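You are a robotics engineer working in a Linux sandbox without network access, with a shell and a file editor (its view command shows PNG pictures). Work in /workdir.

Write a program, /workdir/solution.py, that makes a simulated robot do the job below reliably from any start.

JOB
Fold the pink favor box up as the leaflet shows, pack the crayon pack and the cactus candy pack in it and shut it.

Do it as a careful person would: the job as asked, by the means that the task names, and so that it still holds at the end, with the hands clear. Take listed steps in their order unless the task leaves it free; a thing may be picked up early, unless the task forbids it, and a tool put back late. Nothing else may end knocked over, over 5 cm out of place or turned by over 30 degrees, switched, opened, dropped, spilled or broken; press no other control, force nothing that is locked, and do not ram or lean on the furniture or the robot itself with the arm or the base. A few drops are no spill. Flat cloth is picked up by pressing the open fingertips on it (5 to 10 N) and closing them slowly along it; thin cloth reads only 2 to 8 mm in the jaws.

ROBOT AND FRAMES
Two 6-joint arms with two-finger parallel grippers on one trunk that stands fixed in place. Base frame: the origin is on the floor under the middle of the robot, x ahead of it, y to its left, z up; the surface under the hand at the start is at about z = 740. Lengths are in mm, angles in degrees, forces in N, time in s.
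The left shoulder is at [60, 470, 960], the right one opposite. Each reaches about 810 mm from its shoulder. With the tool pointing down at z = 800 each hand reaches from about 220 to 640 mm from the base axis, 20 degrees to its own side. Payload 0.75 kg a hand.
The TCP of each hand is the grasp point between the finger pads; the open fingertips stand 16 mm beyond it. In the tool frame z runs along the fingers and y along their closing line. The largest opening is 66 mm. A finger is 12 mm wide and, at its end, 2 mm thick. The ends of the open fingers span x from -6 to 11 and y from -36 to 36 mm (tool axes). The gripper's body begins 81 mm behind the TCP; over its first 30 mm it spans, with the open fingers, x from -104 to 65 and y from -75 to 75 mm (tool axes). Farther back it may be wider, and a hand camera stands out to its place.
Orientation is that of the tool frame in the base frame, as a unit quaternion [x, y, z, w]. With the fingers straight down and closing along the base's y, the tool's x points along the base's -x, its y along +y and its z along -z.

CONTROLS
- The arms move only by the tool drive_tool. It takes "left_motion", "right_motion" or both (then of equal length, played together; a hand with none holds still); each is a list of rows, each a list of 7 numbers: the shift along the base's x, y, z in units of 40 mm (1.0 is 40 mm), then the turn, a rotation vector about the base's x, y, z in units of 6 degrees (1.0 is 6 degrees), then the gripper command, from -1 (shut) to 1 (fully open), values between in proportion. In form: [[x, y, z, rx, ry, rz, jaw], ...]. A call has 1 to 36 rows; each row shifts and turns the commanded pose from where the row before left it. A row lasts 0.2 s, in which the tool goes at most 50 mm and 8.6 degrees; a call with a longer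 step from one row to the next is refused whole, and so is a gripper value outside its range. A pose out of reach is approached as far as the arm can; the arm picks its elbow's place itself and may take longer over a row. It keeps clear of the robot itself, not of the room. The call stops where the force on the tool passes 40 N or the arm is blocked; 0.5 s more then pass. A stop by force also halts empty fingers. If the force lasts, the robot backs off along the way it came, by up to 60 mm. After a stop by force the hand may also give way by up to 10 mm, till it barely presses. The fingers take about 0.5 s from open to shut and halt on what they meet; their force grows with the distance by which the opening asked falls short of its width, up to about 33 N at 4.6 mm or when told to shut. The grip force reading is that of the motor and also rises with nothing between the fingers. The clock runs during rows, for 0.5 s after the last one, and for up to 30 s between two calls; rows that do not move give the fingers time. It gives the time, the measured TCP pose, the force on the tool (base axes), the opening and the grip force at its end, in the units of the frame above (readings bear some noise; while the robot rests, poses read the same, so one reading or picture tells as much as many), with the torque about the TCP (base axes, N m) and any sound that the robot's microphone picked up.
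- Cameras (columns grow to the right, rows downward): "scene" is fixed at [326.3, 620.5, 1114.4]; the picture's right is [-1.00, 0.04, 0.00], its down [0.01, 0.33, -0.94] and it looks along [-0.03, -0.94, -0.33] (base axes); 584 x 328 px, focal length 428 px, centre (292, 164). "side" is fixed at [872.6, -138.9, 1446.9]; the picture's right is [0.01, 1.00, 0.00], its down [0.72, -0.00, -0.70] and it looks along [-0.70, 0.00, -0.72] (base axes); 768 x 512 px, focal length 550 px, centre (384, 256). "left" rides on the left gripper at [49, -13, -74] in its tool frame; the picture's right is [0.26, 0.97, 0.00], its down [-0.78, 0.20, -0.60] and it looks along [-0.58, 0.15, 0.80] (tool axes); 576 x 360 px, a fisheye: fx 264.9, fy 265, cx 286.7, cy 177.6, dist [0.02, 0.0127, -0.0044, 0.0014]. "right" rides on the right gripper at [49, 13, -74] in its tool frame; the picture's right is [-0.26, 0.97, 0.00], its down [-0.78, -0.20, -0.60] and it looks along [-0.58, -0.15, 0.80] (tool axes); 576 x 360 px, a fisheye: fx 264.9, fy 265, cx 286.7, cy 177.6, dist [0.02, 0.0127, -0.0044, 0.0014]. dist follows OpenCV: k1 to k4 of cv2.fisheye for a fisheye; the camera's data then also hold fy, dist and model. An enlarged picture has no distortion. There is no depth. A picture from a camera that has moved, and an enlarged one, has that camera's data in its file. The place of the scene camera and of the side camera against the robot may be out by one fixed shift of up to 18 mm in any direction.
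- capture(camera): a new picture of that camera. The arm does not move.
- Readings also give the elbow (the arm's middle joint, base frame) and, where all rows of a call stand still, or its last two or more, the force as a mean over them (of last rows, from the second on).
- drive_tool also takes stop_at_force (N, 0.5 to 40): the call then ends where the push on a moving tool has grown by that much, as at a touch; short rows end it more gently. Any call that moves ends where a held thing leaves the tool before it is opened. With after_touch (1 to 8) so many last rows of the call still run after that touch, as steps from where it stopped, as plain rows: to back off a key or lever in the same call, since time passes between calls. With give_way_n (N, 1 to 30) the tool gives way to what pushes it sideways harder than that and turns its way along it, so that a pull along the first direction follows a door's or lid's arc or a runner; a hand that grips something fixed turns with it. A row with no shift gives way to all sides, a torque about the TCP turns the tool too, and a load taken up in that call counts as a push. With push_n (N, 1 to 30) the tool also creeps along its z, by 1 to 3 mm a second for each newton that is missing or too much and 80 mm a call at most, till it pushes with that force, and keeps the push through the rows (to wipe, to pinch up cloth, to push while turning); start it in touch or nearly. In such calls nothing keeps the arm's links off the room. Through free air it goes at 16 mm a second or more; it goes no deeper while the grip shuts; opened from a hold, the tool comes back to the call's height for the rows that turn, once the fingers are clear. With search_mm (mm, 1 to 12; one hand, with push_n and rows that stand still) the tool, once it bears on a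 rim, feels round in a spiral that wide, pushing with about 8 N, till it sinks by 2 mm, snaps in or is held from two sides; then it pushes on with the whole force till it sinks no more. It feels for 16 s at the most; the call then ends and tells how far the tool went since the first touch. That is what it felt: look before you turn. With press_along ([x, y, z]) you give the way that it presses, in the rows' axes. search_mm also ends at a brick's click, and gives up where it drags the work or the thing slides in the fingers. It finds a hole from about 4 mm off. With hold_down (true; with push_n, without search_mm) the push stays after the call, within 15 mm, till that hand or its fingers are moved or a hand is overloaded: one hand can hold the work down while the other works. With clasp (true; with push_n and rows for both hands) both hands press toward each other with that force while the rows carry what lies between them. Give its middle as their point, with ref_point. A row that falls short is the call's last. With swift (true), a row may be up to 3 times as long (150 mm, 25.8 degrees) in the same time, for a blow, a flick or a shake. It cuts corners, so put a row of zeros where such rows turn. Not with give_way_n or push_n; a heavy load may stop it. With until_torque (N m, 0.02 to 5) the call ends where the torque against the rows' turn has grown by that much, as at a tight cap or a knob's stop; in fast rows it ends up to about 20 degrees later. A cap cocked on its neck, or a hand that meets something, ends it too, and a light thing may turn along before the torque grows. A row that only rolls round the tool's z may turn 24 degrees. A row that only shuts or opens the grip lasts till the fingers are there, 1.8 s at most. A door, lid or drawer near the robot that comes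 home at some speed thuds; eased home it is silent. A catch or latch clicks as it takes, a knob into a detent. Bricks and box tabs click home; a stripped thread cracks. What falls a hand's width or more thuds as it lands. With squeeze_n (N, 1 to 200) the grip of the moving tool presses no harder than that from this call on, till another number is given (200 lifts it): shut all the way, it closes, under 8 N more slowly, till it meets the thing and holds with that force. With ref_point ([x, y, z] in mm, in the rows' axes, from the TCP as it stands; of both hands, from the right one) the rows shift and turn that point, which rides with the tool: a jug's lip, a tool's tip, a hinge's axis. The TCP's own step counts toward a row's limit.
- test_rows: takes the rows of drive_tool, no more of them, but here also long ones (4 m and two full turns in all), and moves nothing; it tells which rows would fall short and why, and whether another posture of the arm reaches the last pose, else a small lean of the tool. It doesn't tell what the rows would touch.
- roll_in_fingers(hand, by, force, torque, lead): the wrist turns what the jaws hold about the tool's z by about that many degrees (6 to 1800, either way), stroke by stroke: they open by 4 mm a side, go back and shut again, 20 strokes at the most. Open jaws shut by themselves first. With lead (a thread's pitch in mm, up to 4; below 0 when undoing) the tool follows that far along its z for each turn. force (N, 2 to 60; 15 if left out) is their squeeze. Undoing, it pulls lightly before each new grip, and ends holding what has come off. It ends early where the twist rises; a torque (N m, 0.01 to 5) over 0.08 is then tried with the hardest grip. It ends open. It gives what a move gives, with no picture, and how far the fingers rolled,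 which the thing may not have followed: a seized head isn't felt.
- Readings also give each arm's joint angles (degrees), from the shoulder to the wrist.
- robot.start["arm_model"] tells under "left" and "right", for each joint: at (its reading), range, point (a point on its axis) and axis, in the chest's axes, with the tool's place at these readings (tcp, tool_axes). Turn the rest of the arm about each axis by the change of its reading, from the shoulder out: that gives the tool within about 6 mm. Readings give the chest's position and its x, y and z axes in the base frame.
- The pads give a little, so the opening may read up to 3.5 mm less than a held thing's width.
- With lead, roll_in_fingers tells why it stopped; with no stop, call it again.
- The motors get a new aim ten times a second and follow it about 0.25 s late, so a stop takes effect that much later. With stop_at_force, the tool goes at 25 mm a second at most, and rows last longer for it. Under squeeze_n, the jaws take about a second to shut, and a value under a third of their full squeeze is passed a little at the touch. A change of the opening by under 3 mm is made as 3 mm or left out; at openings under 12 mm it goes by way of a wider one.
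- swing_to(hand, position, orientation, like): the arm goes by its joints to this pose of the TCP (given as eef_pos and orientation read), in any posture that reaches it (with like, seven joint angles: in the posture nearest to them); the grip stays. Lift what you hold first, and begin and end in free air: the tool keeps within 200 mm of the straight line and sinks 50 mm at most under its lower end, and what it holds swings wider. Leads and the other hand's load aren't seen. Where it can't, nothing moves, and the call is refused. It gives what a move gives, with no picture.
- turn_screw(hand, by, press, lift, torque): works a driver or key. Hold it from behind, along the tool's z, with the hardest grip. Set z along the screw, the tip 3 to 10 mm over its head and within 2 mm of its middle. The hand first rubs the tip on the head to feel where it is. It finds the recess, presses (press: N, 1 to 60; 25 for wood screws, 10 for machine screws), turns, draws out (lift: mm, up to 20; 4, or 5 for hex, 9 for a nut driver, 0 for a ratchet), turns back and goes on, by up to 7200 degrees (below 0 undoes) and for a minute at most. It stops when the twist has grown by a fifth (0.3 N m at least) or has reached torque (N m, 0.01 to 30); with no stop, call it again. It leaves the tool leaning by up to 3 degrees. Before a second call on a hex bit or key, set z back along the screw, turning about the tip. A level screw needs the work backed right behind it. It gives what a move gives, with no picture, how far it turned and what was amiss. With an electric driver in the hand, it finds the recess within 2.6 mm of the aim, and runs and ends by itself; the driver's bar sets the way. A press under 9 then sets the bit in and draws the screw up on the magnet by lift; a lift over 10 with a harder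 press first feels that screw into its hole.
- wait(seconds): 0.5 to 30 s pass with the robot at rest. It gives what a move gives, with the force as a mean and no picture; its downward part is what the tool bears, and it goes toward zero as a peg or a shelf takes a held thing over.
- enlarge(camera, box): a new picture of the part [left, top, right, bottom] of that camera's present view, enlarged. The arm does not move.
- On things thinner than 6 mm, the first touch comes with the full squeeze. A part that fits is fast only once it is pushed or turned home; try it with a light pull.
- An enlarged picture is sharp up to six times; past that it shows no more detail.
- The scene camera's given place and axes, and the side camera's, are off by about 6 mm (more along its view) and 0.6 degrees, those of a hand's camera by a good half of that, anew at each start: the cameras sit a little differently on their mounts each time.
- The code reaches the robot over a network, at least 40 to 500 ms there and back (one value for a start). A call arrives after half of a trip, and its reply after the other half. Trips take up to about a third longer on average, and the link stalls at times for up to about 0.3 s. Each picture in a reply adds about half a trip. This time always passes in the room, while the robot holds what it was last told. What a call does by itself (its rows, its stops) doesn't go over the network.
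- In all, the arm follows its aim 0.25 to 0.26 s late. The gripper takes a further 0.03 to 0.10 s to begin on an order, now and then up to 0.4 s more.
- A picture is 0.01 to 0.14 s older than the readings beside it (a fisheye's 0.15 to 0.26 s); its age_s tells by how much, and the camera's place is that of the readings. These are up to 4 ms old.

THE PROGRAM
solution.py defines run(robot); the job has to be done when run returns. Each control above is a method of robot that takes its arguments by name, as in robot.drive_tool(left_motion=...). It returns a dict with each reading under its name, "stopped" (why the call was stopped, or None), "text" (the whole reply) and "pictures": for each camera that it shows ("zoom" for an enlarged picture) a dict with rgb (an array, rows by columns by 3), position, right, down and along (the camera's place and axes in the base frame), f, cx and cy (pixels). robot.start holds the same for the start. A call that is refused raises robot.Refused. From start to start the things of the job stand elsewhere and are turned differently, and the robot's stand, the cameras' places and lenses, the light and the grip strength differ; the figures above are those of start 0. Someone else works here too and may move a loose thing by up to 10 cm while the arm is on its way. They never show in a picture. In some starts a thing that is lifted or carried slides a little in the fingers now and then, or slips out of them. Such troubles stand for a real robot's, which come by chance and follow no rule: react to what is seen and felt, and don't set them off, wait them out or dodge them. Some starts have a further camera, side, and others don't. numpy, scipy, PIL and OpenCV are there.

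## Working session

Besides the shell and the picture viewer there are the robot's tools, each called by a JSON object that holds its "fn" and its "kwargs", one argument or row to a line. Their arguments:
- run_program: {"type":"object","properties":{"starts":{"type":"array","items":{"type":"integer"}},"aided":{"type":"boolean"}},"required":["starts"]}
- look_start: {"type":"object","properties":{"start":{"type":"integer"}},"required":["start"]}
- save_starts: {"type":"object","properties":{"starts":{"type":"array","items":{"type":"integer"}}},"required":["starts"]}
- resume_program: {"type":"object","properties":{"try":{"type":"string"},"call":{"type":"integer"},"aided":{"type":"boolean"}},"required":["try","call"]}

Start 0 reads:
time_s: 0.0
left_eef_pos: [354.5, 6.7, 1007.9]
left_orientation: [0.0, 1.0, 0.004, -0.004]
left_contact_force: [0.0, 0.1, -1.2]
left_torque: [-0.07, -0.01, 0.0]
left_grip_width: 66.1
left_finger_force: 0.0
left_joint angles: [57.5, 50.5, 0.0, 19.5, 0.2, 110.7, 57.5]
left_elbow: [205.0, 243.0, 1104.9]
right_eef_pos: [333.6, -347.5, 1076.8]
right_orientation: [0.0, 1.0, -0.002, -0.004]
right_contact_force: [-0.1, -0.1, 0.2]
right_torque: [-0.03, -0.02, 0.01]
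right_grip_width: 66.1
right_finger_force: 0.0
right_joint angles: [24.2, -10.9, 0.0, 98.9, 0.0, 92.5, 24.1]
right_elbow: [61.9, -469.1, 1265.9]
chest position: [-0.0, -0.2, 960.1]
chest axes: [[1.0, 0.0, 0.0], [0.0, 1.0, 0.0], [0.0, 0.0, 1.0]]
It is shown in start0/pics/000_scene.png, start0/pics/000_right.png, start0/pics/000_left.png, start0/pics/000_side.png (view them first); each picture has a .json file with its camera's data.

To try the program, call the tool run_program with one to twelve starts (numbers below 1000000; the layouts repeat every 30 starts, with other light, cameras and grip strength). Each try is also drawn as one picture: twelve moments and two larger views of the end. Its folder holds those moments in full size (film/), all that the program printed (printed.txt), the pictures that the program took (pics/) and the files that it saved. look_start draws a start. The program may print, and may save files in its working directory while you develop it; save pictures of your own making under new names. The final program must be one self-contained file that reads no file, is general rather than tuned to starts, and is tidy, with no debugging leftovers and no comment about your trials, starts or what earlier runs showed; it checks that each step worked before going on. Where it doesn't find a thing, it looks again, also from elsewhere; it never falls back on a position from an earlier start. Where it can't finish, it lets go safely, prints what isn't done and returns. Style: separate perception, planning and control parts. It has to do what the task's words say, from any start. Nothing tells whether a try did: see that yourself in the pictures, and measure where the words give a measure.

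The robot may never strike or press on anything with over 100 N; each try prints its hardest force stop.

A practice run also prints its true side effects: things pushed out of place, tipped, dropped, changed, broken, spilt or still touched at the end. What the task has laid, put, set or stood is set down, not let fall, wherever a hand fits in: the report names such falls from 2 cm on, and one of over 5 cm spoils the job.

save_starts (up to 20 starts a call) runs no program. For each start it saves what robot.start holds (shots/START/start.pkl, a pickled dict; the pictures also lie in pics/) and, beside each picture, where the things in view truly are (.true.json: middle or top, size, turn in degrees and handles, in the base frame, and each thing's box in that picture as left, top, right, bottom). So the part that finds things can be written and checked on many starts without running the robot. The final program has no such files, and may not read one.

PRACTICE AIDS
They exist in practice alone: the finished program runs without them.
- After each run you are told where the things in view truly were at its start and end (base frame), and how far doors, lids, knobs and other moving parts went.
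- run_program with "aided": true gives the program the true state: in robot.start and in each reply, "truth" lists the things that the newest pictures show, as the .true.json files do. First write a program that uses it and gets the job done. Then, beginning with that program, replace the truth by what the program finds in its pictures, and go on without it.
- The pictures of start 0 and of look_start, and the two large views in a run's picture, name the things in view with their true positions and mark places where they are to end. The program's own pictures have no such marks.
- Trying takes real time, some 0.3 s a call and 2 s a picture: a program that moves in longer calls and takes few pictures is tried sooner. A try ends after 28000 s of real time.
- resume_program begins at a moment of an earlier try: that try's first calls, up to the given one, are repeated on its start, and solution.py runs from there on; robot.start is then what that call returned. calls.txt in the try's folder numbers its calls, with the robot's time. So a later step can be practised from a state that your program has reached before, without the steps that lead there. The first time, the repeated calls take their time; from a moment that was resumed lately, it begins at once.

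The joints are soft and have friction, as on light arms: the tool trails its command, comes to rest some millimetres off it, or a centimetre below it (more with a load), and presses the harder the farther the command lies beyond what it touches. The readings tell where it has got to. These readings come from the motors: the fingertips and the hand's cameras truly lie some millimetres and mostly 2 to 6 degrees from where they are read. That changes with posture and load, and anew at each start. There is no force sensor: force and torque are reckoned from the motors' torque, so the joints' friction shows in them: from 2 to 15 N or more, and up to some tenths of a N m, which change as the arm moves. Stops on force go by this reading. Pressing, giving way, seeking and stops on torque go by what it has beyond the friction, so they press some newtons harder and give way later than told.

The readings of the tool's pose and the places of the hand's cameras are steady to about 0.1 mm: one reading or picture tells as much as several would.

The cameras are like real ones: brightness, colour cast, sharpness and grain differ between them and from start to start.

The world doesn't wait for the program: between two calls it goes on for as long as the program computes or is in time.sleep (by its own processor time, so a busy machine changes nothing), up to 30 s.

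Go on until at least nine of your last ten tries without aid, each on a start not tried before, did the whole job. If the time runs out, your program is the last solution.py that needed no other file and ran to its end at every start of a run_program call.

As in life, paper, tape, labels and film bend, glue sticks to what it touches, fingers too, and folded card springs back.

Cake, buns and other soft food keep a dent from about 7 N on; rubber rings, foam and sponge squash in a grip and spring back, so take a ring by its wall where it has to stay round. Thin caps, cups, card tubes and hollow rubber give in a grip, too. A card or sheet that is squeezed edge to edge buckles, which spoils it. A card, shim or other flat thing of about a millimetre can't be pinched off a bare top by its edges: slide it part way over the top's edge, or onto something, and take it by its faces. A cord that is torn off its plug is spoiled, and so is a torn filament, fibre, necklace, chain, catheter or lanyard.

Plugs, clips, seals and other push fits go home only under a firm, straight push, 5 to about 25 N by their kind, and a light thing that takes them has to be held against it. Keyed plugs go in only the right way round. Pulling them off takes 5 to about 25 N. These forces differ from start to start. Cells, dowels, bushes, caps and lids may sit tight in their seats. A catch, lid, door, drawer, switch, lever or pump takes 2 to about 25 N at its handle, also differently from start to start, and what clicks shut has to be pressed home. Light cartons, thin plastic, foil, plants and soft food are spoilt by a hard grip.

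```bash
cd /workdir; ls -laR . | head -50; for f in start0/pics/*.json; do echo $f; cat $f; echo; done; nproc; free -g; python3 -c "import cv2, scipy, numpy; print(cv2.__version__, scipy.__version__, numpy.__version__)"; pip list 2>/dev/null
```

```text
.:
total 16
drwxr-xr-x  4 agent agent 4096 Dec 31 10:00 .
drwxr-xr-x 22 root  root  4096 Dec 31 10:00 ..
drwxr-xr-x  2 agent agent 4096 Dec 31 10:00 pics
drwxr-xr-x  3 agent agent 4096 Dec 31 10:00 start0

./pics:
total 8
drwxr-xr-x 2 agent agent 4096 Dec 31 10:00 .
drwxr-xr-x 4 agent agent 4096 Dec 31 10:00 ..

./start0:
total 12
drwxr-xr-x 3 agent agent 4096 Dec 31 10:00 .
drwxr-xr-x 4 agent agent 4096 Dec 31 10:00 ..
drwxr-xr-x 2 agent agent 4096 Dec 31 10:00 pics

./start0/pics:
total 1360
drwxr-xr-x 2 agent agent   4096 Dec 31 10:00 .
drwxr-xr-x 3 agent agent   4096 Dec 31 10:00 ..
-rw-r--r-- 1 agent agent    268 Jan  1  1970 000_left.json
-rw-r--r-- 1 agent agent 299866 Jan  1  1970 000_left.png
-rw-r--r-- 1 agent agent    271 Jan  1  1970 000_right.json
-rw-r--r-- 1 agent agent 279002 Jan  1  1970 000_right.png
-rw-r--r-- 1 agent agent    195 Jan  1  1970 000_scene.json
-rw-r--r-- 1 agent agent 303977 Jan  1  1970 000_scene.png
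-rw-r--r-- 1 agent agent    193 Jan  1  1970 000_side.json
-rw-r--r-- 1 agent agent 473155 Jan  1  1970 000_side.png
start0/pics/000_left.json
{"position": [306.8, -8.5, 1082.2], "right": [-0.2554, 0.9668, 0.0098], "down": [0.7795, 0.1999, 0.5937], "along": [0.572, 0.1593, -0.8047], "f": 264.9, "cx": 286.7, "cy": 177.6, "fy": 265.0, "dist": [0.02, 0.0127, -0.0044, 0.0014], "model": "fisheye", "age_s": 0.244}
start0/pics/000_right.json
{"position": [285.5, -335.1, 1150.5], "right": [0.255, 0.967, -0.0054], "down": [0.7791, -0.2021, 0.5934], "along": [0.5726, -0.1555, -0.8049], "f": 264.9, "cx": 286.7, "cy": 177.6, "fy": 265.0, "dist": [0.02, 0.0127, -0.0044, 0.0014], "model": "fisheye", "age_s": 0.216}
start0/pics/000_scene.json
{"position": [326.3, 620.5, 1114.4], "right": [-0.9993, 0.037, 0.0], "down": [0.0124, 0.3339, -0.9425], "along": [-0.0349, -0.9419, -0.3342], "f": 427.5, "cx": 292.0, "cy": 164.0, "age_s": 0.035}
start0/pics/000_side.json
{"position": [872.6, -138.9, 1446.9], "right": [0.0058, 1.0, 0.0], "down": [0.7171, -0.0042, -0.6969], "along": [-0.6969, 0.0041, -0.7171], "f": 550.0, "cx": 384.0, "cy": 256.0, "age_s": 0.044}
2
               total        used        free      shared  buff/cache   available
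Mem:               3           0           3           0           0           3
Swap:              0           0           0
4.12.0 1.16.1 2.3.5
```

View /workdir/start0/pics/000_scene.png

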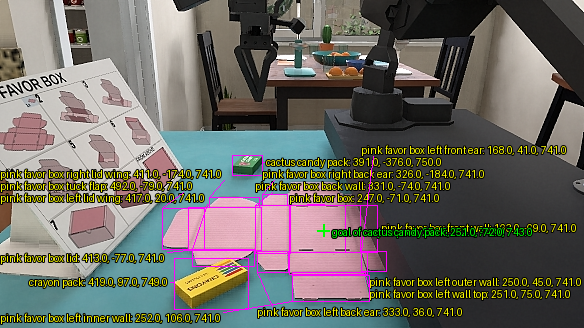

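View /workdir/start0/pics/000_side.png

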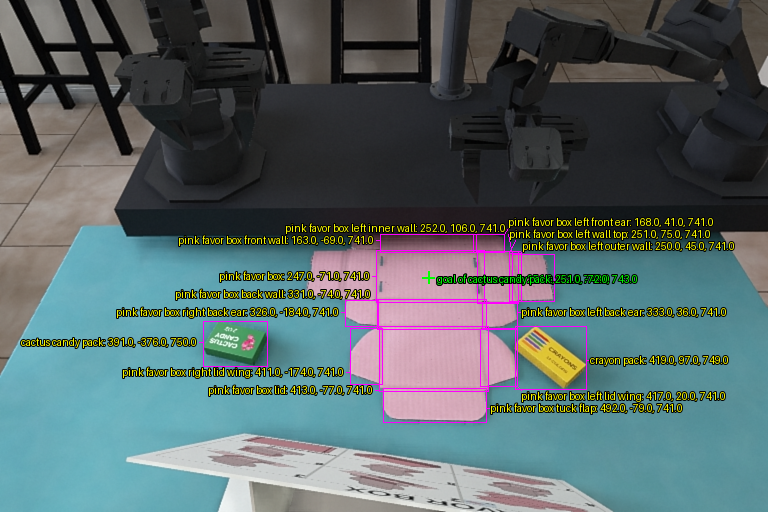

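View /workdir/start0/pics/000_left.png

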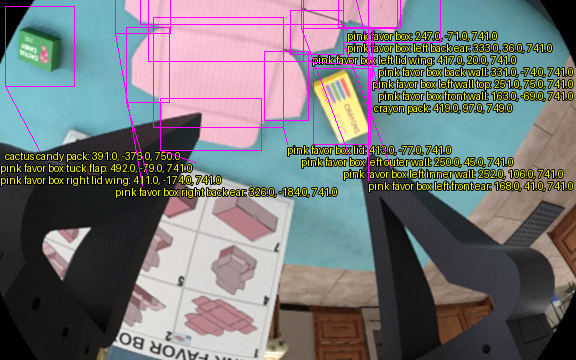

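View /workdir/start0/pics/000_right.png

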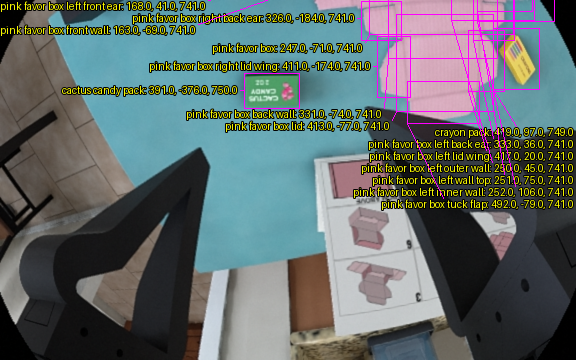

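{"fn": "save_starts", "kwargs": {
  "starts": [0,1,2,3,4,5,6,7,8,9,10,11,12,13,14,15,16,17,18,19]
}}

```text
shots/0: start.pkl, pics/000_scene.true.json, pics/000_right.true.json, pics/000_left.true.json, pics/000_side.true.json
shots/1: start.pkl, pics/000_scene.true.json, pics/000_right.true.json, pics/000_left.true.json, pics/000_side.true.json
shots/2: start.pkl, pics/000_scene.true.json, pics/000_right.true.json, pics/000_left.true.json, pics/000_side.true.json
shots/3: start.pkl, pics/000_scene.true.json, pics/000_right.true.json, pics/000_left.true.json, pics/000_side.true.json
shots/4: start.pkl, pics/000_scene.true.json, pics/000_right.true.json, pics/000_left.true.json, pics/000_side.true.json
shots/5: start.pkl, pics/000_scene.true.json, pics/000_right.true.json, pics/000_left.true.json, pics/000_side.true.json
shots/6: start.pkl, pics/000_scene.true.json, pics/000_right.true.json, pics/000_left.true.json, pics/000_side.true.json
shots/7: start.pkl, pics/000_scene.true.json, pics/000_right.true.json, pics/000_left.true.json, pics/000_side.true.json
shots/8: start.pkl, pics/000_scene.true.json, pics/000_right.true.json, pics/000_left.true.json, pics/000_side.true.json
shots/9: start.pkl, pics/000_scene.true.json, pics/000_right.true.json, pics/000_left.true.json, pics/000_side.true.json
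shots/10: start.pkl, pics/000_scene.true.json, pics/000_right.true.json, pics/000_left.true.json, pics/000_side.true.json
shots/11: start.pkl, pics/000_scene.true.json, pics/000_right.true.json, pics/000_left.true.json, pics/000_side.true.json
shots/12: start.pkl, pics/000_scene.true.json, pics/000_right.true.json, pics/000_left.true.json, pics/000_side.true.json
shots/13: start.pkl, pics/000_scene.true.json, pics/000_right.true.json, pics/000_left.true.json, pics/000_side.true.json
shots/14: start.pkl, pics/000_scene.true.json, pics/000_right.true.json, pics/000_left.true.json, pics/000_side.true.json
shots/15: start.pkl, pics/000_scene.true.json, pics/000_right.true.json, pics/000_left.true.json, pics/000_side.true.json
shots/16: start.pkl, pics/000_scene.true.json, pics/000_right.true.json, pics/000_left.true.json, pics/000_side.true.json
shots/17: start.pkl, pics/000_scene.true.json, pics/000_right.true.json, pics/000_left.true.json, pics/000_side.true.json
shots/18: start.pkl, pics/000_scene.true.json, pics/000_right.true.json, pics/000_left.true.json, pics/000_side.true.json
shots/19: start.pkl, pics/000_scene.true.json, pics/000_right.true.json, pics/000_left.true.json, pics/000_side.true.json
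```

```bash
cd /workdir; cat > solution.py <<'EOF'
import numpy as np
from PIL import Image
def run(robot):
    s = robot.start
    print({k:v for k,v in s.items() if k not in ('pictures',)})
    for i,b in enumerate([[0,50,200,290],[0,80,70,160],[40,70,110,150],[80,60,150,140],[15,140,95,220],[60,130,130,200],[100,110,170,180],[40,190,130,270],[110,140,190,240]]):
        r = robot.enlarge(camera='scene', box=b)
        print(r['text'])
EOF
```

```text
(no output)
```

{"fn": "run_program", "kwargs": {
  "starts": [0],
  "aided": true
}}

```text
start 0: the program ran to its end; ended at 3 s after 9 calls; force stops 0; side effects: none; picture: runs/002_start0/film.png
truly, at the start (base frame, mm): pink favor box middle [247.0, -71.0, 741.0], turned -92.0 degrees; crayon pack middle [419.0, 97.0, 749.0], turned 40.0 degrees; pink favor box inside top [251.0, -72.0, 743.0], turned -92.0 degrees; cactus candy pack middle [391.0, -376.0, 750.0], turned -105.0 degrees; pink favor box left back ear middle [333.0, 36.0, 741.0], turned to 0.0 degrees (shut 90.0, open 0.0); pink favor box left lid wing middle [417.0, 20.0, 741.0], turned to 0.0 degrees (shut 90.0, open 0.0); pink favor box back wall middle [331.0, -74.0, 741.0], turned to -0.0 degrees (shut 90.0, open 0.0); pink favor box lid middle [413.0, -77.0, 741.0], turned to -0.0 degrees (shut 90.0, open 0.0); pink favor box left outer wall middle [250.0, 45.0, 741.0], turned to -0.0 degrees (shut 90.0, open 0.0); pink favor box left wall top middle [251.0, 75.0, 741.0], turned to 0.0 degrees (shut 90.0, open 0.0); pink favor box left inner wall middle [252.0, 106.0, 741.0], turned to 0.0 degrees (shut 90.0, open 0.0); pink favor box tuck flap middle [492.0, -79.0, 741.0], turned to -0.0 degrees (shut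 90.0, open 0.0); pink favor box right lid wing middle [411.0, -174.0, 741.0], turned to 0.0 degrees (shut 90.0, open 0.0); pink favor box right back ear middle [326.0, -184.0, 741.0], turned to 0.0 degrees (shut 90.0, open 0.0); pink favor box left front ear middle [168.0, 41.0, 741.0], turned to -0.0 degrees (shut 90.0, open 0.0); pink favor box front wall middle [163.0, -69.0, 741.0], turned to 0.0 degrees (shut 90.0, open 0.0)
truly, at the end (base frame, mm): pink favor box middle [247.0, -71.0, 741.0], turned -92.0 degrees; crayon pack middle [419.0, 97.0, 749.0], turned 40.0 degrees; pink favor box inside top [251.0, -72.0, 743.0], turned -92.0 degrees; cactus candy pack middle [391.0, -376.0, 750.0], turned -105.0 degrees; pink favor box left back ear middle [333.0, 36.0, 741.0], turned to 0.0 degrees (shut 90.0, open 0.0); pink favor box left lid wing middle [417.0, 20.0, 741.0], turned to 0.0 degrees (shut 90.0, open 0.0); pink favor box back wall middle [331.0, -74.0, 741.0], turned to -0.0 degrees (shut 90.0, open 0.0); pink favor box lid middle [413.0, -77.0, 741.0], turned to -0.0 degrees (shut 90.0, open 0.0); pink favor box left outer wall middle [250.0, 45.0, 741.0], turned to -0.0 degrees (shut 90.0, open 0.0); pink favor box left wall top middle [251.0, 75.0, 741.0], turned to 0.0 degrees (shut 90.0, open 0.0); pink favor box left inner wall middle [252.0, 106.0, 741.0], turned to 0.0 degrees (shut 90.0, open 0.0); pink favor box tuck flap middle [492.0, -79.0, 741.0], turned to -0.0 degrees (shut 90.0, open 0.0); pink favor box right lid wing middle [411.0, -174.0, 741.0], turned to 0.0 degrees (shut 90.0, open 0.0); pink favor box right back ear middle [326.0, -184.0, 741.0], turned to 0.0 degrees (shut 90.0, open 0.0); pink favor box left front ear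 middle [168.0, 41.0, 741.0], turned to -0.0 degrees (shut 90.0, open 0.0); pink favor box front wall middle [163.0, -69.0, 741.0], turned to 0.0 degrees (shut 90.0, open 0.0)
truly, parts that move: pink favor box left back ear turns from 90 (shut) to 0 (open) degrees: 0 at the start, 0 to 0 on the way, 0 at the end; pink favor box left lid wing turns from 90 (shut) to 0 (open) degrees: 0 at the start, 0 to 0 on the way, 0 at the end; pink favor box back wall turns from 90 (shut) to 0 (open) degrees: -0 at the start, -0 to -0 on the way, -0 at the end; pink favor box lid turns from 90 (shut) to 0 (open) degrees: -0 at the start, -0 to -0 on the way, -0 at the end; pink favor box left outer wall turns from 90 (shut) to 0 (open) degrees: -0 at the start, -0 to -0 on the way, -0 at the end; pink favor box left wall top turns from 90 (shut) to 0 (open) degrees: 0 at the start, 0 to 0 on the way, 0 at the end; pink favor box left inner wall turns from 90 (shut) to 0 (open) degrees: 0 at the start, 0 to 0 on the way, 0 at the end; pink favor box tuck flap turns from 90 (shut) to 0 (open) degrees: -0 at the start, -0 to -0 on the way, -0 at the end
shut_open': [90.0, 0.0]}, {'name': 'pink favor box right back ear', 'centre': [326.0, -184.0, 741.0], 'handles': [[321.0, -203.0, 741.0]], 'moves': 'turns', 'axis': [-1.0, 0.03, 0.0], 'pivot': [329.0, -159.0, 741.0], 'now': 0.0, 'shut_open': [90.0, 0.0]}, {'name': 'pink favor box left front ear', 'centre': [168.0, 41.0, 741.0], 'handles': [[172.0, 61.0, 741.0]], 'moves': 'turns', 'axis': [1.0, -0.03, 0.0], 'pivot': [165.0, 16.0, 741.0], 'now': -0.0, 'shut_open': [90.0, 0.0]}, {'name': 'pink favor box front wall', 'centre': [163.0, -69.0, 741.0], 'moves': 'turns', 'axis': [0.03, 1.0, 0.0], 'pivot': [190.0, -70.0, 741.0], 'now': 0.0,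 'shut_open': [90.0, 0.0]}], 'arm_model': {'left': {'at': [57.51, 50.49, 0.0, 19.49, 0.15, 110.72, 57.47], 'range': [[-175.0, 175.0], [-104.0, 70.0], [0.0, 0.0], [2.0, 178.0], [-175.0, 175.0], [-105.0, 126.0], [-175.0, 175.0]], 'point': [[60.0, 470.0, -48.1], [60.0, 470.0, 0.0], [60.0, 470.0, 0.0], [204.7, 242.8, 144.9], [305.6, 84.3, 213.4], [356.1, 5.0, 247.6], [355.2, 6.0, 142.8]], 'axis': [[0.0, 0.0, -1.0], [0.8435, 0.5371, 0.0], [0.0, 0.0, 0.0], [0.8435, 0.5371, 0.0], [-0.5047, 0.7926, -0.3423], [0.844, 0.5363, -0.0025], [0.0087, -0.009, 0.9999]], 'slides': [False, False, False, False, False, False, False], 'tcp': [354.4, 6.8, 47.9], 'tool_axes': [[-1.0, 0.0008, 0.0079], [0.0009, 1.0, 0.009], [-0.0079, 0.009, -0.9999]]}, 'right': {'at': [24.16, -10.9, 0.0, 98.87, -0.02, 92.53, 24.07], 'range': [[-175.0, 175.0], [-104.0, 70.0], [0.0, 0.0], [2.0, 178.0], [-175.0, 175.0], [-105.0, 126.0], [-175.0, 175.0]], 'point': [[60.0, -470.0, -48.0], [60.0, -470.0, 0.0], [60.0, -470.0, 0.0], [61.6, -469.3, 305.8], [244.0, -387.5, 312.9], [335.1, -346.6, 316.5], [334.3, -347.0, 211.8]], 'axis': [[0.0, 0.0, 1.0], [-0.4092, 0.9124, 0.0], [0.0, 0.0, 0.0], [-0.4092, 0.9124, 0.0], [0.9118, 0.409, 0.0355], [-0.4092, 0.9124, -0.0003], [-0.0078, -0.0038, -1.0]], 'slides': [False, False, False, False, False, False, False], 'tcp': [333.7, -347.4, 116.8], 'tool_axes': [[-1.0, -0.0007, 0.007], [-0.0007, 1.0, -0.0038], [-0.007, -0.0038, -1.0]]}}}
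1.37 times; it has an f, cx and cy of its own
4.10 times; it has an f, cx and cy of its own
4.10 times; it has an f, cx and cy of its own
4.10 times; it has an f, cx and cy of its own
4.10 times; it has an f, cx and cy of its own
4.69 times; it has an f, cx and cy of its own
4.69 times; it has an f, cx and cy of its own
4.10 times; it has an f, cx and cy of its own
3.28 times; it has an f, cx and cy of its own
```

```bash
cd /workdir; ls -R runs/002_start0 | head -60; cat runs/002_start0/calls.txt; python3 - <<'EOF'
import json
for c in ['scene','side']:
    d=json.load(open(f'shots/0/pics/000_{c}.true.json'))
    for t in (d if isinstance(d,list) else d.get('things',d)):
        print(t)
    print()
EOF
```

```text
runs/002_start0:
calls.txt
film
film.png
pics
printed.txt
solution.py

runs/002_start0/film:
00_0s.png
01_0s.png
02_0s.png
03_0s.png
04_0s.png
05_0s.png
06_3s.png
07_3s.png
08_3s.png
09_3s.png
10_3s.png
11_3s.png

runs/002_start0/pics:
000_left.json
000_left.png
000_right.json
000_right.png
000_scene.json
000_scene.png
000_side.json
000_side.png
001_zoom.json
001_zoom.png
002_zoom.json
002_zoom.png
003_zoom.json
003_zoom.png
004_zoom.json
004_zoom.png
005_zoom.json
005_zoom.png
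006_zoom.json
006_zoom.png
007_zoom.json
007_zoom.png
008_zoom.json
008_zoom.png
009_zoom.json
009_zoom.png
1 0.1 s enlarge
2 0.5 s enlarge
3 0.8 s enlarge
4 1.2 s enlarge
5 1.5 s enlarge
6 1.9 s enlarge
7 2.2 s enlarge
8 2.6 s enlarge
9 2.9 s enlarge
{'name': 'pink favor box', 'centre': [247.0, -71.0, 741.0], 'size': [176.0, 113.0, 3.0], 'yaw': -92.0, 'tilt': 0, 'foot_top_z': [740.0, 743.0], 'box': [289, 205, 360, 252]}
{'name': 'crayon pack', 'centre': [419.0, 97.0, 749.0], 'size': [92.0, 46.0, 18.0], 'yaw': 40.0, 'tilt': 0, 'foot_top_z': [740.0, 758.0], 'box': [174, 258, 248, 309]}
{'name': 'pink favor box inside', 'top': [251.0, -72.0, 743.0], 'size': [132.0, 86.0], 'yaw': -92.0}
{'name': 'cactus candy pack', 'centre': [391.0, -376.0, 750.0], 'size': [80.0, 50.0, 20.0], 'yaw': -105.0, 'tilt': 0, 'foot_top_z': [740.0, 760.0], 'box': [232, 155, 262, 175]}
{'name': 'pink favor box left back ear', 'centre': [333.0, 36.0, 741.0], 'handles': [[330.0, 55.0, 741.0]], 'moves': 'turns', 'axis': [1.0, -0.03, 0.0], 'pivot': [334.0, 11.0, 741.0], 'now': 0.0, 'shut_open': [90.0, 0.0], 'box': [257, 251, 288, 272]}
{'name': 'pink favor box left lid wing', 'centre': [417.0, 20.0, 741.0], 'handles': [[430.0, 38.0, 741.0]], 'moves': 'turns', 'axis': [1.0, -0.03, 0.0], 'pivot': [414.0, 0.0, 741.0], 'now': 0.0, 'shut_open': [90.0, 0.0], 'box': [192, 249, 254, 266]}
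{'name': 'pink favor box back wall', 'centre': [331.0, -74.0, 741.0], 'moves': 'turns', 'axis': [-0.03, -1.0, 0.0], 'pivot': [303.0, -73.0, 741.0], 'now': -0.0, 'shut_open': [90.0, 0.0], 'box': [255, 205, 290, 253]}
{'name': 'pink favor box lid', 'centre': [413.0, -77.0, 741.0], 'moves': 'turns', 'axis': [-0.03, -1.0, 0.0], 'pivot': [358.0, -75.0, 741.0], 'now': -0.0, 'shut_open': [90.0, 0.0], 'box': [188, 207, 261, 250]}
{'name': 'pink favor box left outer wall', 'centre': [250.0, 45.0, 741.0], 'moves': 'turns', 'axis': [1.0, -0.03, 0.0], 'pivot': [249.0, 17.0, 741.0], 'now': -0.0, 'shut_open': [90.0, 0.0], 'box': [289, 252, 367, 274]}
{'name': 'pink favor box left wall top', 'centre': [251.0, 75.0, 741.0], 'moves': 'turns', 'axis': [1.0, -0.03, 0.0], 'pivot': [251.0, 72.0, 741.0], 'now': 0.0, 'shut_open': [90.0, 0.0], 'box': [292, 272, 365, 275]}
{'name': 'pink favor box left inner wall', 'centre': [252.0, 106.0, 741.0], 'handles': [[253.0, 125.0, 741.0]], 'moves': 'turns', 'axis': [1.0, -0.03, 0.0], 'pivot': [252.0, 79.0, 741.0], 'now': 0.0, 'shut_open': [90.0, 0.0], 'box': [292, 275, 369, 301]}
{'name': 'pink favor box tuck flap', 'centre': [492.0, -79.0, 741.0], 'handles': [[508.0, -80.0, 741.0]], 'moves': 'turns', 'axis': [-0.03, -1.0, 0.0], 'pivot': [468.0, -79.0, 741.0], 'now': -0.0, 'shut_open': [90.0, 0.0], 'box': [162, 208, 204, 249]}
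{'name': 'pink favor box right lid wing', 'centre': [411.0, -174.0, 741.0], 'handles': [[422.0, -192.0, 741.0]], 'moves': 'turns', 'axis': [-1.0, 0.03, 0.0], 'pivot': [409.0, -154.0, 741.0], 'now': 0.0, 'shut_open': [90.0, 0.0], 'box': [209, 197, 259, 207]}
{'name': 'pink favor box right back ear', 'centre': [326.0, -184.0, 741.0], 'handles': [[321.0, -203.0, 741.0]], 'moves': 'turns', 'axis': [-1.0, 0.03, 0.0], 'pivot': [329.0, -159.0, 741.0], 'now': 0.0, 'shut_open': [90.0, 0.0], 'box': [262, 194, 287, 205]}
{'name': 'pink favor box left front ear', 'centre': [168.0, 41.0, 741.0], 'handles': [[172.0, 61.0, 741.0]], 'moves': 'turns', 'axis': [1.0, -0.03, 0.0], 'pivot': [165.0, 16.0, 741.0], 'now': -0.0, 'shut_open': [90.0, 0.0], 'box': [361, 251, 386, 271]}
{'name': 'pink favor box front wall', 'centre': [163.0, -69.0, 741.0], 'moves': 'turns', 'axis': [0.03, 1.0, 0.0], 'pivot': [190.0, -70.0, 741.0], 'now': 0.0, 'shut_open': [90.0, 0.0], 'box': [345, 205, 377, 252]}

{'name': 'pink favor box', 'centre': [247.0, -71.0, 741.0], 'size': [176.0, 113.0, 3.0], 'yaw': -92.0, 'tilt': 0, 'foot_top_z': [740.0, 743.0], 'box': [376, 250, 484, 302]}
{'name': 'crayon pack', 'centre': [419.0, 97.0, 749.0], 'size': [92.0, 46.0, 18.0], 'yaw': 40.0, 'tilt': 0, 'foot_top_z': [740.0, 758.0], 'box': [515, 326, 586, 389]}
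{'name': 'pink favor box inside', 'top': [251.0, -72.0, 743.0], 'size': [132.0, 86.0], 'yaw': -92.0}
{'name': 'cactus candy pack', 'centre': [391.0, -376.0, 750.0], 'size': [80.0, 50.0, 20.0], 'yaw': -105.0, 'tilt': 0, 'foot_top_z': [740.0, 760.0], 'box': [203, 321, 267, 366]}
{'name': 'pink favor box left back ear', 'centre': [333.0, 36.0, 741.0], 'handles': [[330.0, 55.0, 741.0]], 'moves': 'turns', 'axis': [1.0, -0.03, 0.0], 'pivot': [334.0, 11.0, 741.0], 'now': 0.0, 'shut_open': [90.0, 0.0], 'box': [482, 302, 517, 328]}
{'name': 'pink favor box left lid wing', 'centre': [417.0, 20.0, 741.0], 'handles': [[430.0, 38.0, 741.0]], 'moves': 'turns', 'axis': [1.0, -0.03, 0.0], 'pivot': [414.0, 0.0, 741.0], 'now': 0.0, 'shut_open': [90.0, 0.0], 'box': [480, 329, 517, 386]}
{'name': 'pink favor box back wall', 'centre': [331.0, -74.0, 741.0], 'moves': 'turns', 'axis': [-0.03, -1.0, 0.0], 'pivot': [303.0, -73.0, 741.0], 'now': -0.0, 'shut_open': [90.0, 0.0], 'box': [377, 299, 486, 329]}
{'name': 'pink favor box lid', 'centre': [413.0, -77.0, 741.0], 'moves': 'turns', 'axis': [-0.03, -1.0, 0.0], 'pivot': [358.0, -75.0, 741.0], 'now': -0.0, 'shut_open': [90.0, 0.0], 'box': [379, 326, 488, 391]}
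{'name': 'pink favor box left outer wall', 'centre': [250.0, 45.0, 741.0], 'moves': 'turns', 'axis': [1.0, -0.03, 0.0], 'pivot': [249.0, 17.0, 741.0], 'now': -0.0, 'shut_open': [90.0, 0.0], 'box': [477, 251, 518, 303]}
{'name': 'pink favor box left wall top', 'centre': [251.0, 75.0, 741.0], 'moves': 'turns', 'axis': [1.0, -0.03, 0.0], 'pivot': [251.0, 72.0, 741.0], 'now': 0.0, 'shut_open': [90.0, 0.0], 'box': [509, 253, 521, 301]}
{'name': 'pink favor box left inner wall', 'centre': [252.0, 106.0, 741.0], 'handles': [[253.0, 125.0, 741.0]], 'moves': 'turns', 'axis': [1.0, -0.03, 0.0], 'pivot': [252.0, 79.0, 741.0], 'now': 0.0, 'shut_open': [90.0, 0.0], 'box': [512, 254, 554, 301]}
{'name': 'pink favor box tuck flap', 'centre': [492.0, -79.0, 741.0], 'handles': [[508.0, -80.0, 741.0]], 'moves': 'turns', 'axis': [-0.03, -1.0, 0.0], 'pivot': [468.0, -79.0, 741.0], 'now': -0.0, 'shut_open': [90.0, 0.0], 'box': [383, 388, 486, 422]}
{'name': 'pink favor box right lid wing', 'centre': [411.0, -174.0, 741.0], 'handles': [[422.0, -192.0, 741.0]], 'moves': 'turns', 'axis': [-1.0, 0.03, 0.0], 'pivot': [409.0, -154.0, 741.0], 'now': 0.0, 'shut_open': [90.0, 0.0], 'box': [350, 328, 382, 384]}
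{'name': 'pink favor box right back ear', 'centre': [326.0, -184.0, 741.0], 'handles': [[321.0, -203.0, 741.0]], 'moves': 'turns', 'axis': [-1.0, 0.03, 0.0], 'pivot': [329.0, -159.0, 741.0], 'now': 0.0, 'shut_open': [90.0, 0.0], 'box': [345, 300, 378, 326]}
{'name': 'pink favor box left front ear', 'centre': [168.0, 41.0, 741.0], 'handles': [[172.0, 61.0, 741.0]], 'moves': 'turns', 'axis': [1.0, -0.03, 0.0], 'pivot': [165.0, 16.0, 741.0], 'now': -0.0, 'shut_open': [90.0, 0.0], 'box': [473, 234, 504, 252]}
{'name': 'pink favor box front wall', 'centre': [163.0, -69.0, 741.0], 'moves': 'turns', 'axis': [0.03, 1.0, 0.0], 'pivot': [190.0, -70.0, 741.0], 'now': 0.0, 'shut_open': [90.0, 0.0], 'box': [380, 234, 476, 252]}
```

```bash
cd /workdir; head -c 3500 runs/002_start0/printed.txt
```

```text
{'stopped': None, 'text': 'time_s: 0.0\nleft_eef_pos: [354.5, 6.7, 1007.9]\nleft_orientation: [0.0, 1.0, 0.004, -0.004]\nleft_contact_force: [0.0, 0.1, -1.2]\nleft_torque: [-0.07, -0.01, 0.0]\nleft_grip_width: 66.1\nleft_finger_force: 0.0\nleft_joint angles: [57.5, 50.5, 0.0, 19.5, 0.2, 110.7, 57.5]\nleft_elbow: [205.0, 243.0, 1104.9]\nright_eef_pos: [333.6, -347.5, 1076.8]\nright_orientation: [0.0, 1.0, -0.002, -0.004]\nright_contact_force: [-0.1, -0.1, 0.2]\nright_torque: [-0.03, -0.02, 0.01]\nright_grip_width: 66.1\nright_finger_force: 0.0\nright_joint angles: [24.2, -10.9, 0.0, 98.9, 0.0, 92.5, 24.1]\nright_elbow: [61.9, -469.1, 1265.9]\nchest position: [-0.0, -0.2, 960.1]\nchest axes: [[1.0, 0.0, 0.0], [0.0, 1.0, 0.0], [0.0, 0.0, 1.0]]', 'time_s': 0.0, 'left_eef_pos': [354.5, 6.7, 1007.9], 'left_orientation': [0.0, 1.0, 0.004, -0.004], 'left_contact_force': [0.0, 0.1, -1.2], 'left_torque': [-0.07, -0.01, 0.0], 'left_grip_width': 66.1, 'left_finger_force': 0.0, 'left_joint angles':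 [57.5, 50.5, 0.0, 19.5, 0.2, 110.7, 57.5], 'left_elbow': [205.0, 243.0, 1104.9], 'right_eef_pos': [333.6, -347.5, 1076.8], 'right_orientation': [0.0, 1.0, -0.002, -0.004], 'right_contact_force': [-0.1, -0.1, 0.2], 'right_torque': [-0.03, -0.02, 0.01], 'right_grip_width': 66.1, 'right_finger_force': 0.0, 'right_joint angles': [24.2, -10.9, 0.0, 98.9, 0.0, 92.5, 24.1], 'right_elbow': [61.9, -469.1, 1265.9], 'chest position': [-0.0, -0.2, 960.1], 'chest axes': [[1.0, 0.0, 0.0], [0.0, 1.0, 0.0], [0.0, 0.0, 1.0]], 'truth': [{'name': 'pink favor box', 'centre': [247.0, -71.0, 741.0], 'size': [176.0, 113.0, 3.0], 'yaw': -92.0, 'tilt': 0, 'foot_top_z': [740.0, 743.0]}, {'name': 'crayon pack', 'centre': [419.0, 97.0, 749.0], 'size': [92.0, 46.0, 18.0], 'yaw': 40.0, 'tilt': 0, 'foot_top_z': [740.0, 758.0]}, {'name': 'pink favor box inside', 'top': [251.0, -72.0, 743.0], 'size': [132.0, 86.0], 'yaw': -92.0}, {'name': 'cactus candy pack', 'centre': [391.0, -376.0, 750.0], 'size': [80.0, 50.0, 20.0], 'yaw': -105.0, 'tilt': 0, 'foot_top_z': [740.0, 760.0]}, {'name': 'pink favor box left back ear', 'centre': [333.0, 36.0, 741.0], 'handles': [[330.0, 55.0, 741.0]], 'moves': 'turns', 'axis': [1.0, -0.03, 0.0], 'pivot': [334.0, 11.0, 741.0], 'now': 0.0, 'shut_open': [90.0, 0.0]}, {'name': 'pink favor box left lid wing', 'centre': [417.0, 20.0, 741.0], 'handles': [[430.0, 38.0, 741.0]], 'moves': 'turns', 'axis': [1.0, -0.03, 0.0], 'pivot': [414.0, 0.0, 741.0], 'now': 0.0, 'shut_open': [90.0, 0.0]}, {'name': 'pink favor box back wall', 'centre': [331.0, -74.0, 741.0], 'moves': 'turns', 'axis': [-0.03, -1.0, 0.0], 'pivot': [303.0, -73.0, 741.0], 'now': -0.0, 'shut_open': [90.0, 0.0]}, {'name': 'pink favor box lid', 'centre': [413.0, -77.0, 741.0], 'moves': 'turns', 'axis': [-0.03, -1.0, 0.0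], 'pivot': [358.0, -75.0, 741.0], 'now': -0.0, 'shut_open': [90.0, 0.0]}, {'name': 'pink favor box left outer wall', 'centre': [250.0, 45.0, 741.0], 'moves': 'turns', 'axis': [1.0, -0.03, 0.0], 'pivot': [249.0, 17.0, 741.0], 'now': -0.0, 'shut_open': [90.0, 0.0]}, {'name': 'pink favor box left wall top', 'centre': [251.0, 75.0, 741.0], 'moves': 'turns', 'axis': [1.0, -0.03, 0.0], 'pivot': [251.0, 72.0, 741.0], 'now': 0.0, 'shut_open': [90.0, 0.0]}, {'name': 'pink favor box left inner wall', 'centre': [252.0, 106.0, 741.0], 'handles': [[253.0, 125.0, 741.0]], 'moves': 'turns', 'axis': [1.0, -0.03, 0.0], 'pivot': [252.0, 79.0, 741.0], 'now': 0.0, 'shut_open': [90.0, 0.0]}, {'name': 'pink fav
```

View /workdir/runs/002_start0/pics/001_zoom.png

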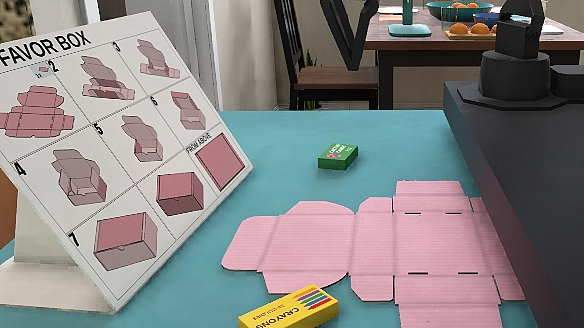

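```bash
cd /workdir; mkdir -p tools tmp; cat > tools/mont.py <<'EOF'
import sys
from PIL import Image, ImageDraw
def mont(files, out, cols=3, w=None, labels=True):
    ims=[Image.open(f).convert('RGB') for f in files]
    if w: ims=[i.resize((w,int(i.height*w/i.width)),Image.LANCZOS) for i in ims]
    W=max(i.width for i in ims);H=max(i.height for i in ims)
    rows=(len(ims)+cols-1)//cols
    m=Image.new('RGB',(W*cols,H*rows))
    d=ImageDraw.Draw(m)
    for k,i in enumerate(ims):
        m.paste(i,((k%cols)*W,(k//cols)*H))
        if labels: d.text(((k%cols)*W+2,(k//cols)*H+2),'/'.join(files[k].split('/')[-3:]),fill=(255,255,0))
    m.save(out)
if __name__=='__main__':
    out=sys.argv[1];cols=int(sys.argv[2]);w=int(sys.argv[3])
    mont(sys.argv[4:],out,cols,w or None)
EOF
python3 tools/mont.py tmp/m.png 4 0 runs/002_start0/pics/00[2-9]_zoom.png
```

```text
(no output)
```

View /workdir/tmp/m.png

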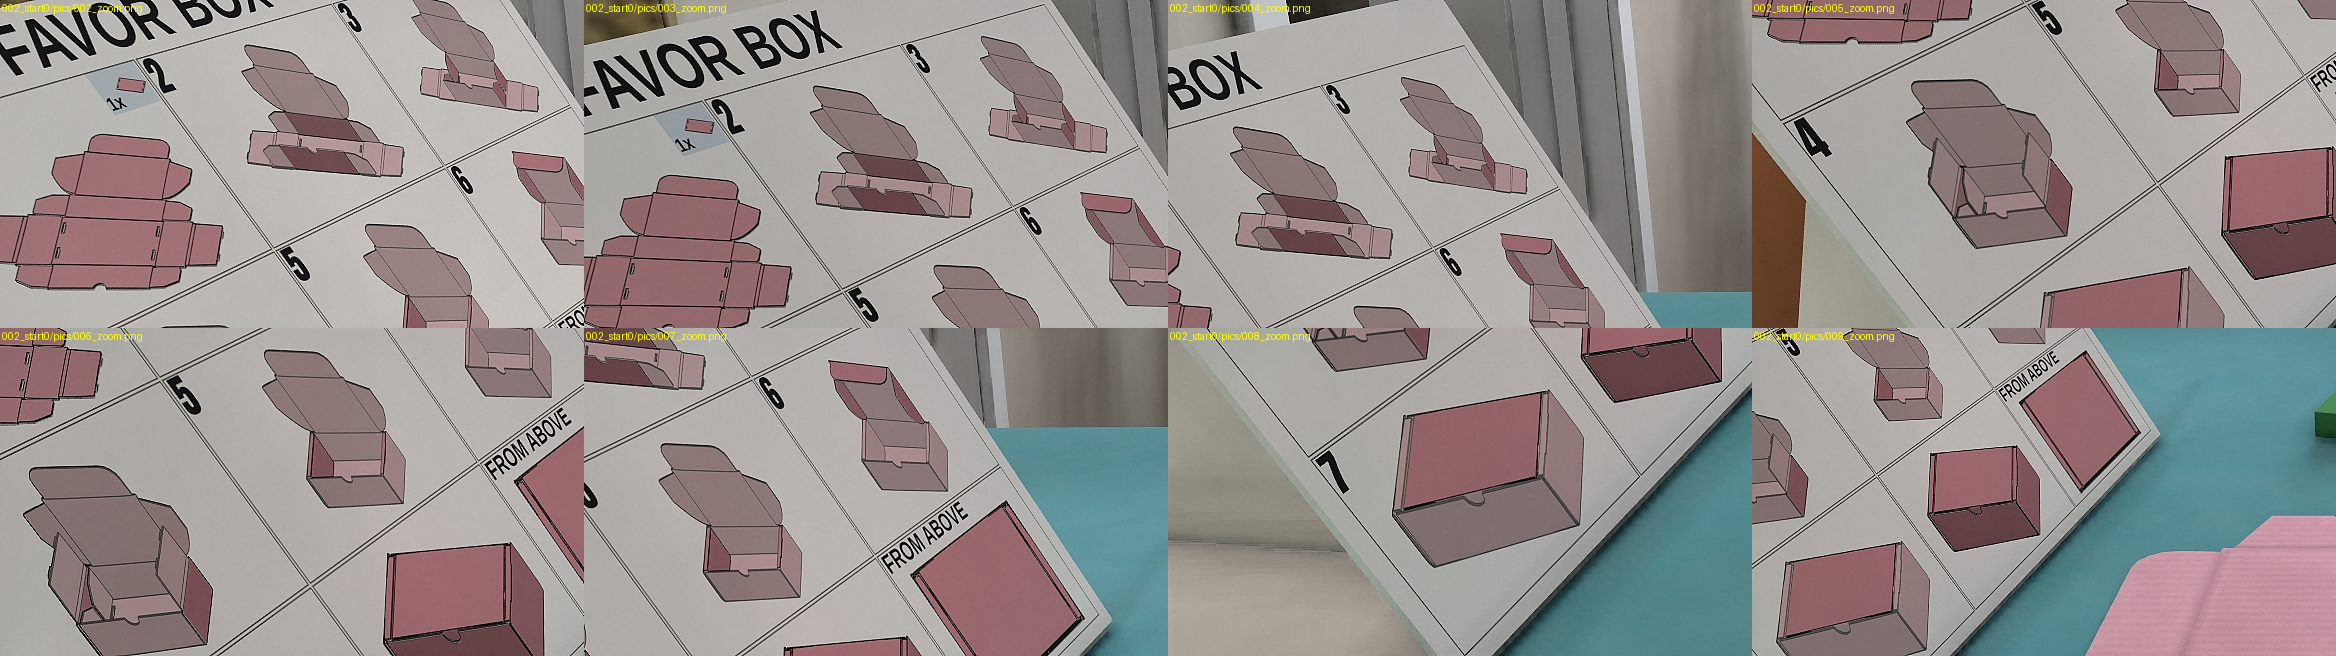

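View /workdir/runs/002_start0/film.png

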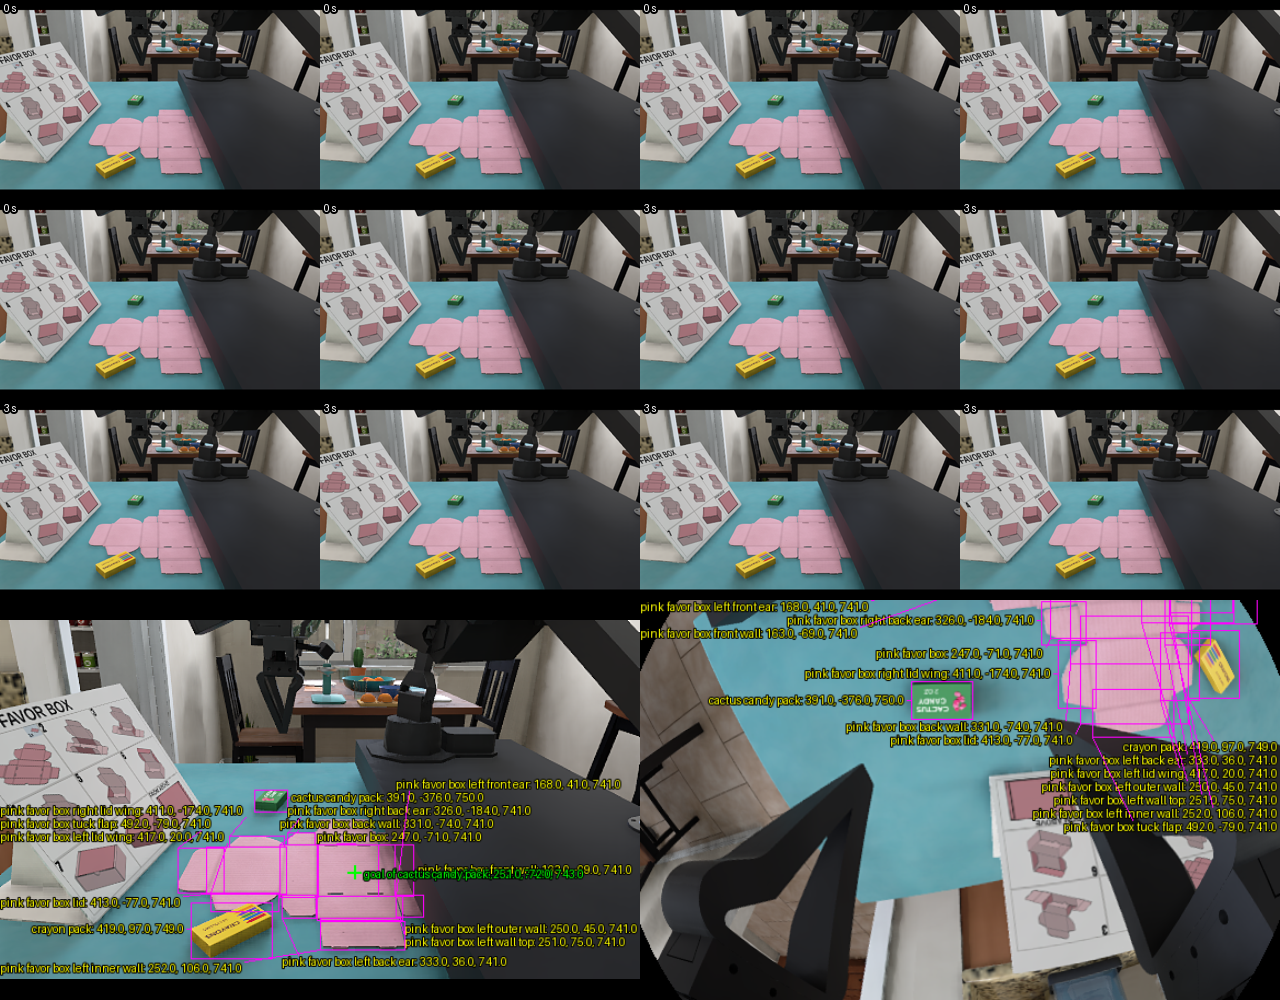

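```bash
cd /workdir; python3 - <<'EOF'
import json,pickle,glob
import numpy as np
for s in range(20):
    T={}
    for f in glob.glob(f'shots/{s}/pics/*.true.json'):
        for t in json.load(open(f)): T[t['name']]=t
    st=pickle.load(open(f'shots/{s}/start.pkl','rb'))
    print(s, list(st['pictures']), st['left_eef_pos'], st['right_eef_pos'], st['chest position'], st['pictures']['scene']['position'], st['pictures'].get('side',{}).get('position'))
    for n,t in T.items():
        if 'size' in t: print('    ',n,t.get('centre',t.get('top')),t['size'],t['yaw'])
EOF
python3 tools/mont.py tmp/m.png 4 480 $(for i in $(seq 0 19); do echo shots/$i/pics/000_side.png; done);python3 tools/mont.py tmp/m2.png 4 480 $(for i in $(seq 0 19); do echo shots/$i/pics/000_scene.png; done)
```

```text
Traceback (most recent call last):
  File "<stdin>", line 6, in <module>
TypeError: string indices must be integers, not 'str'
```

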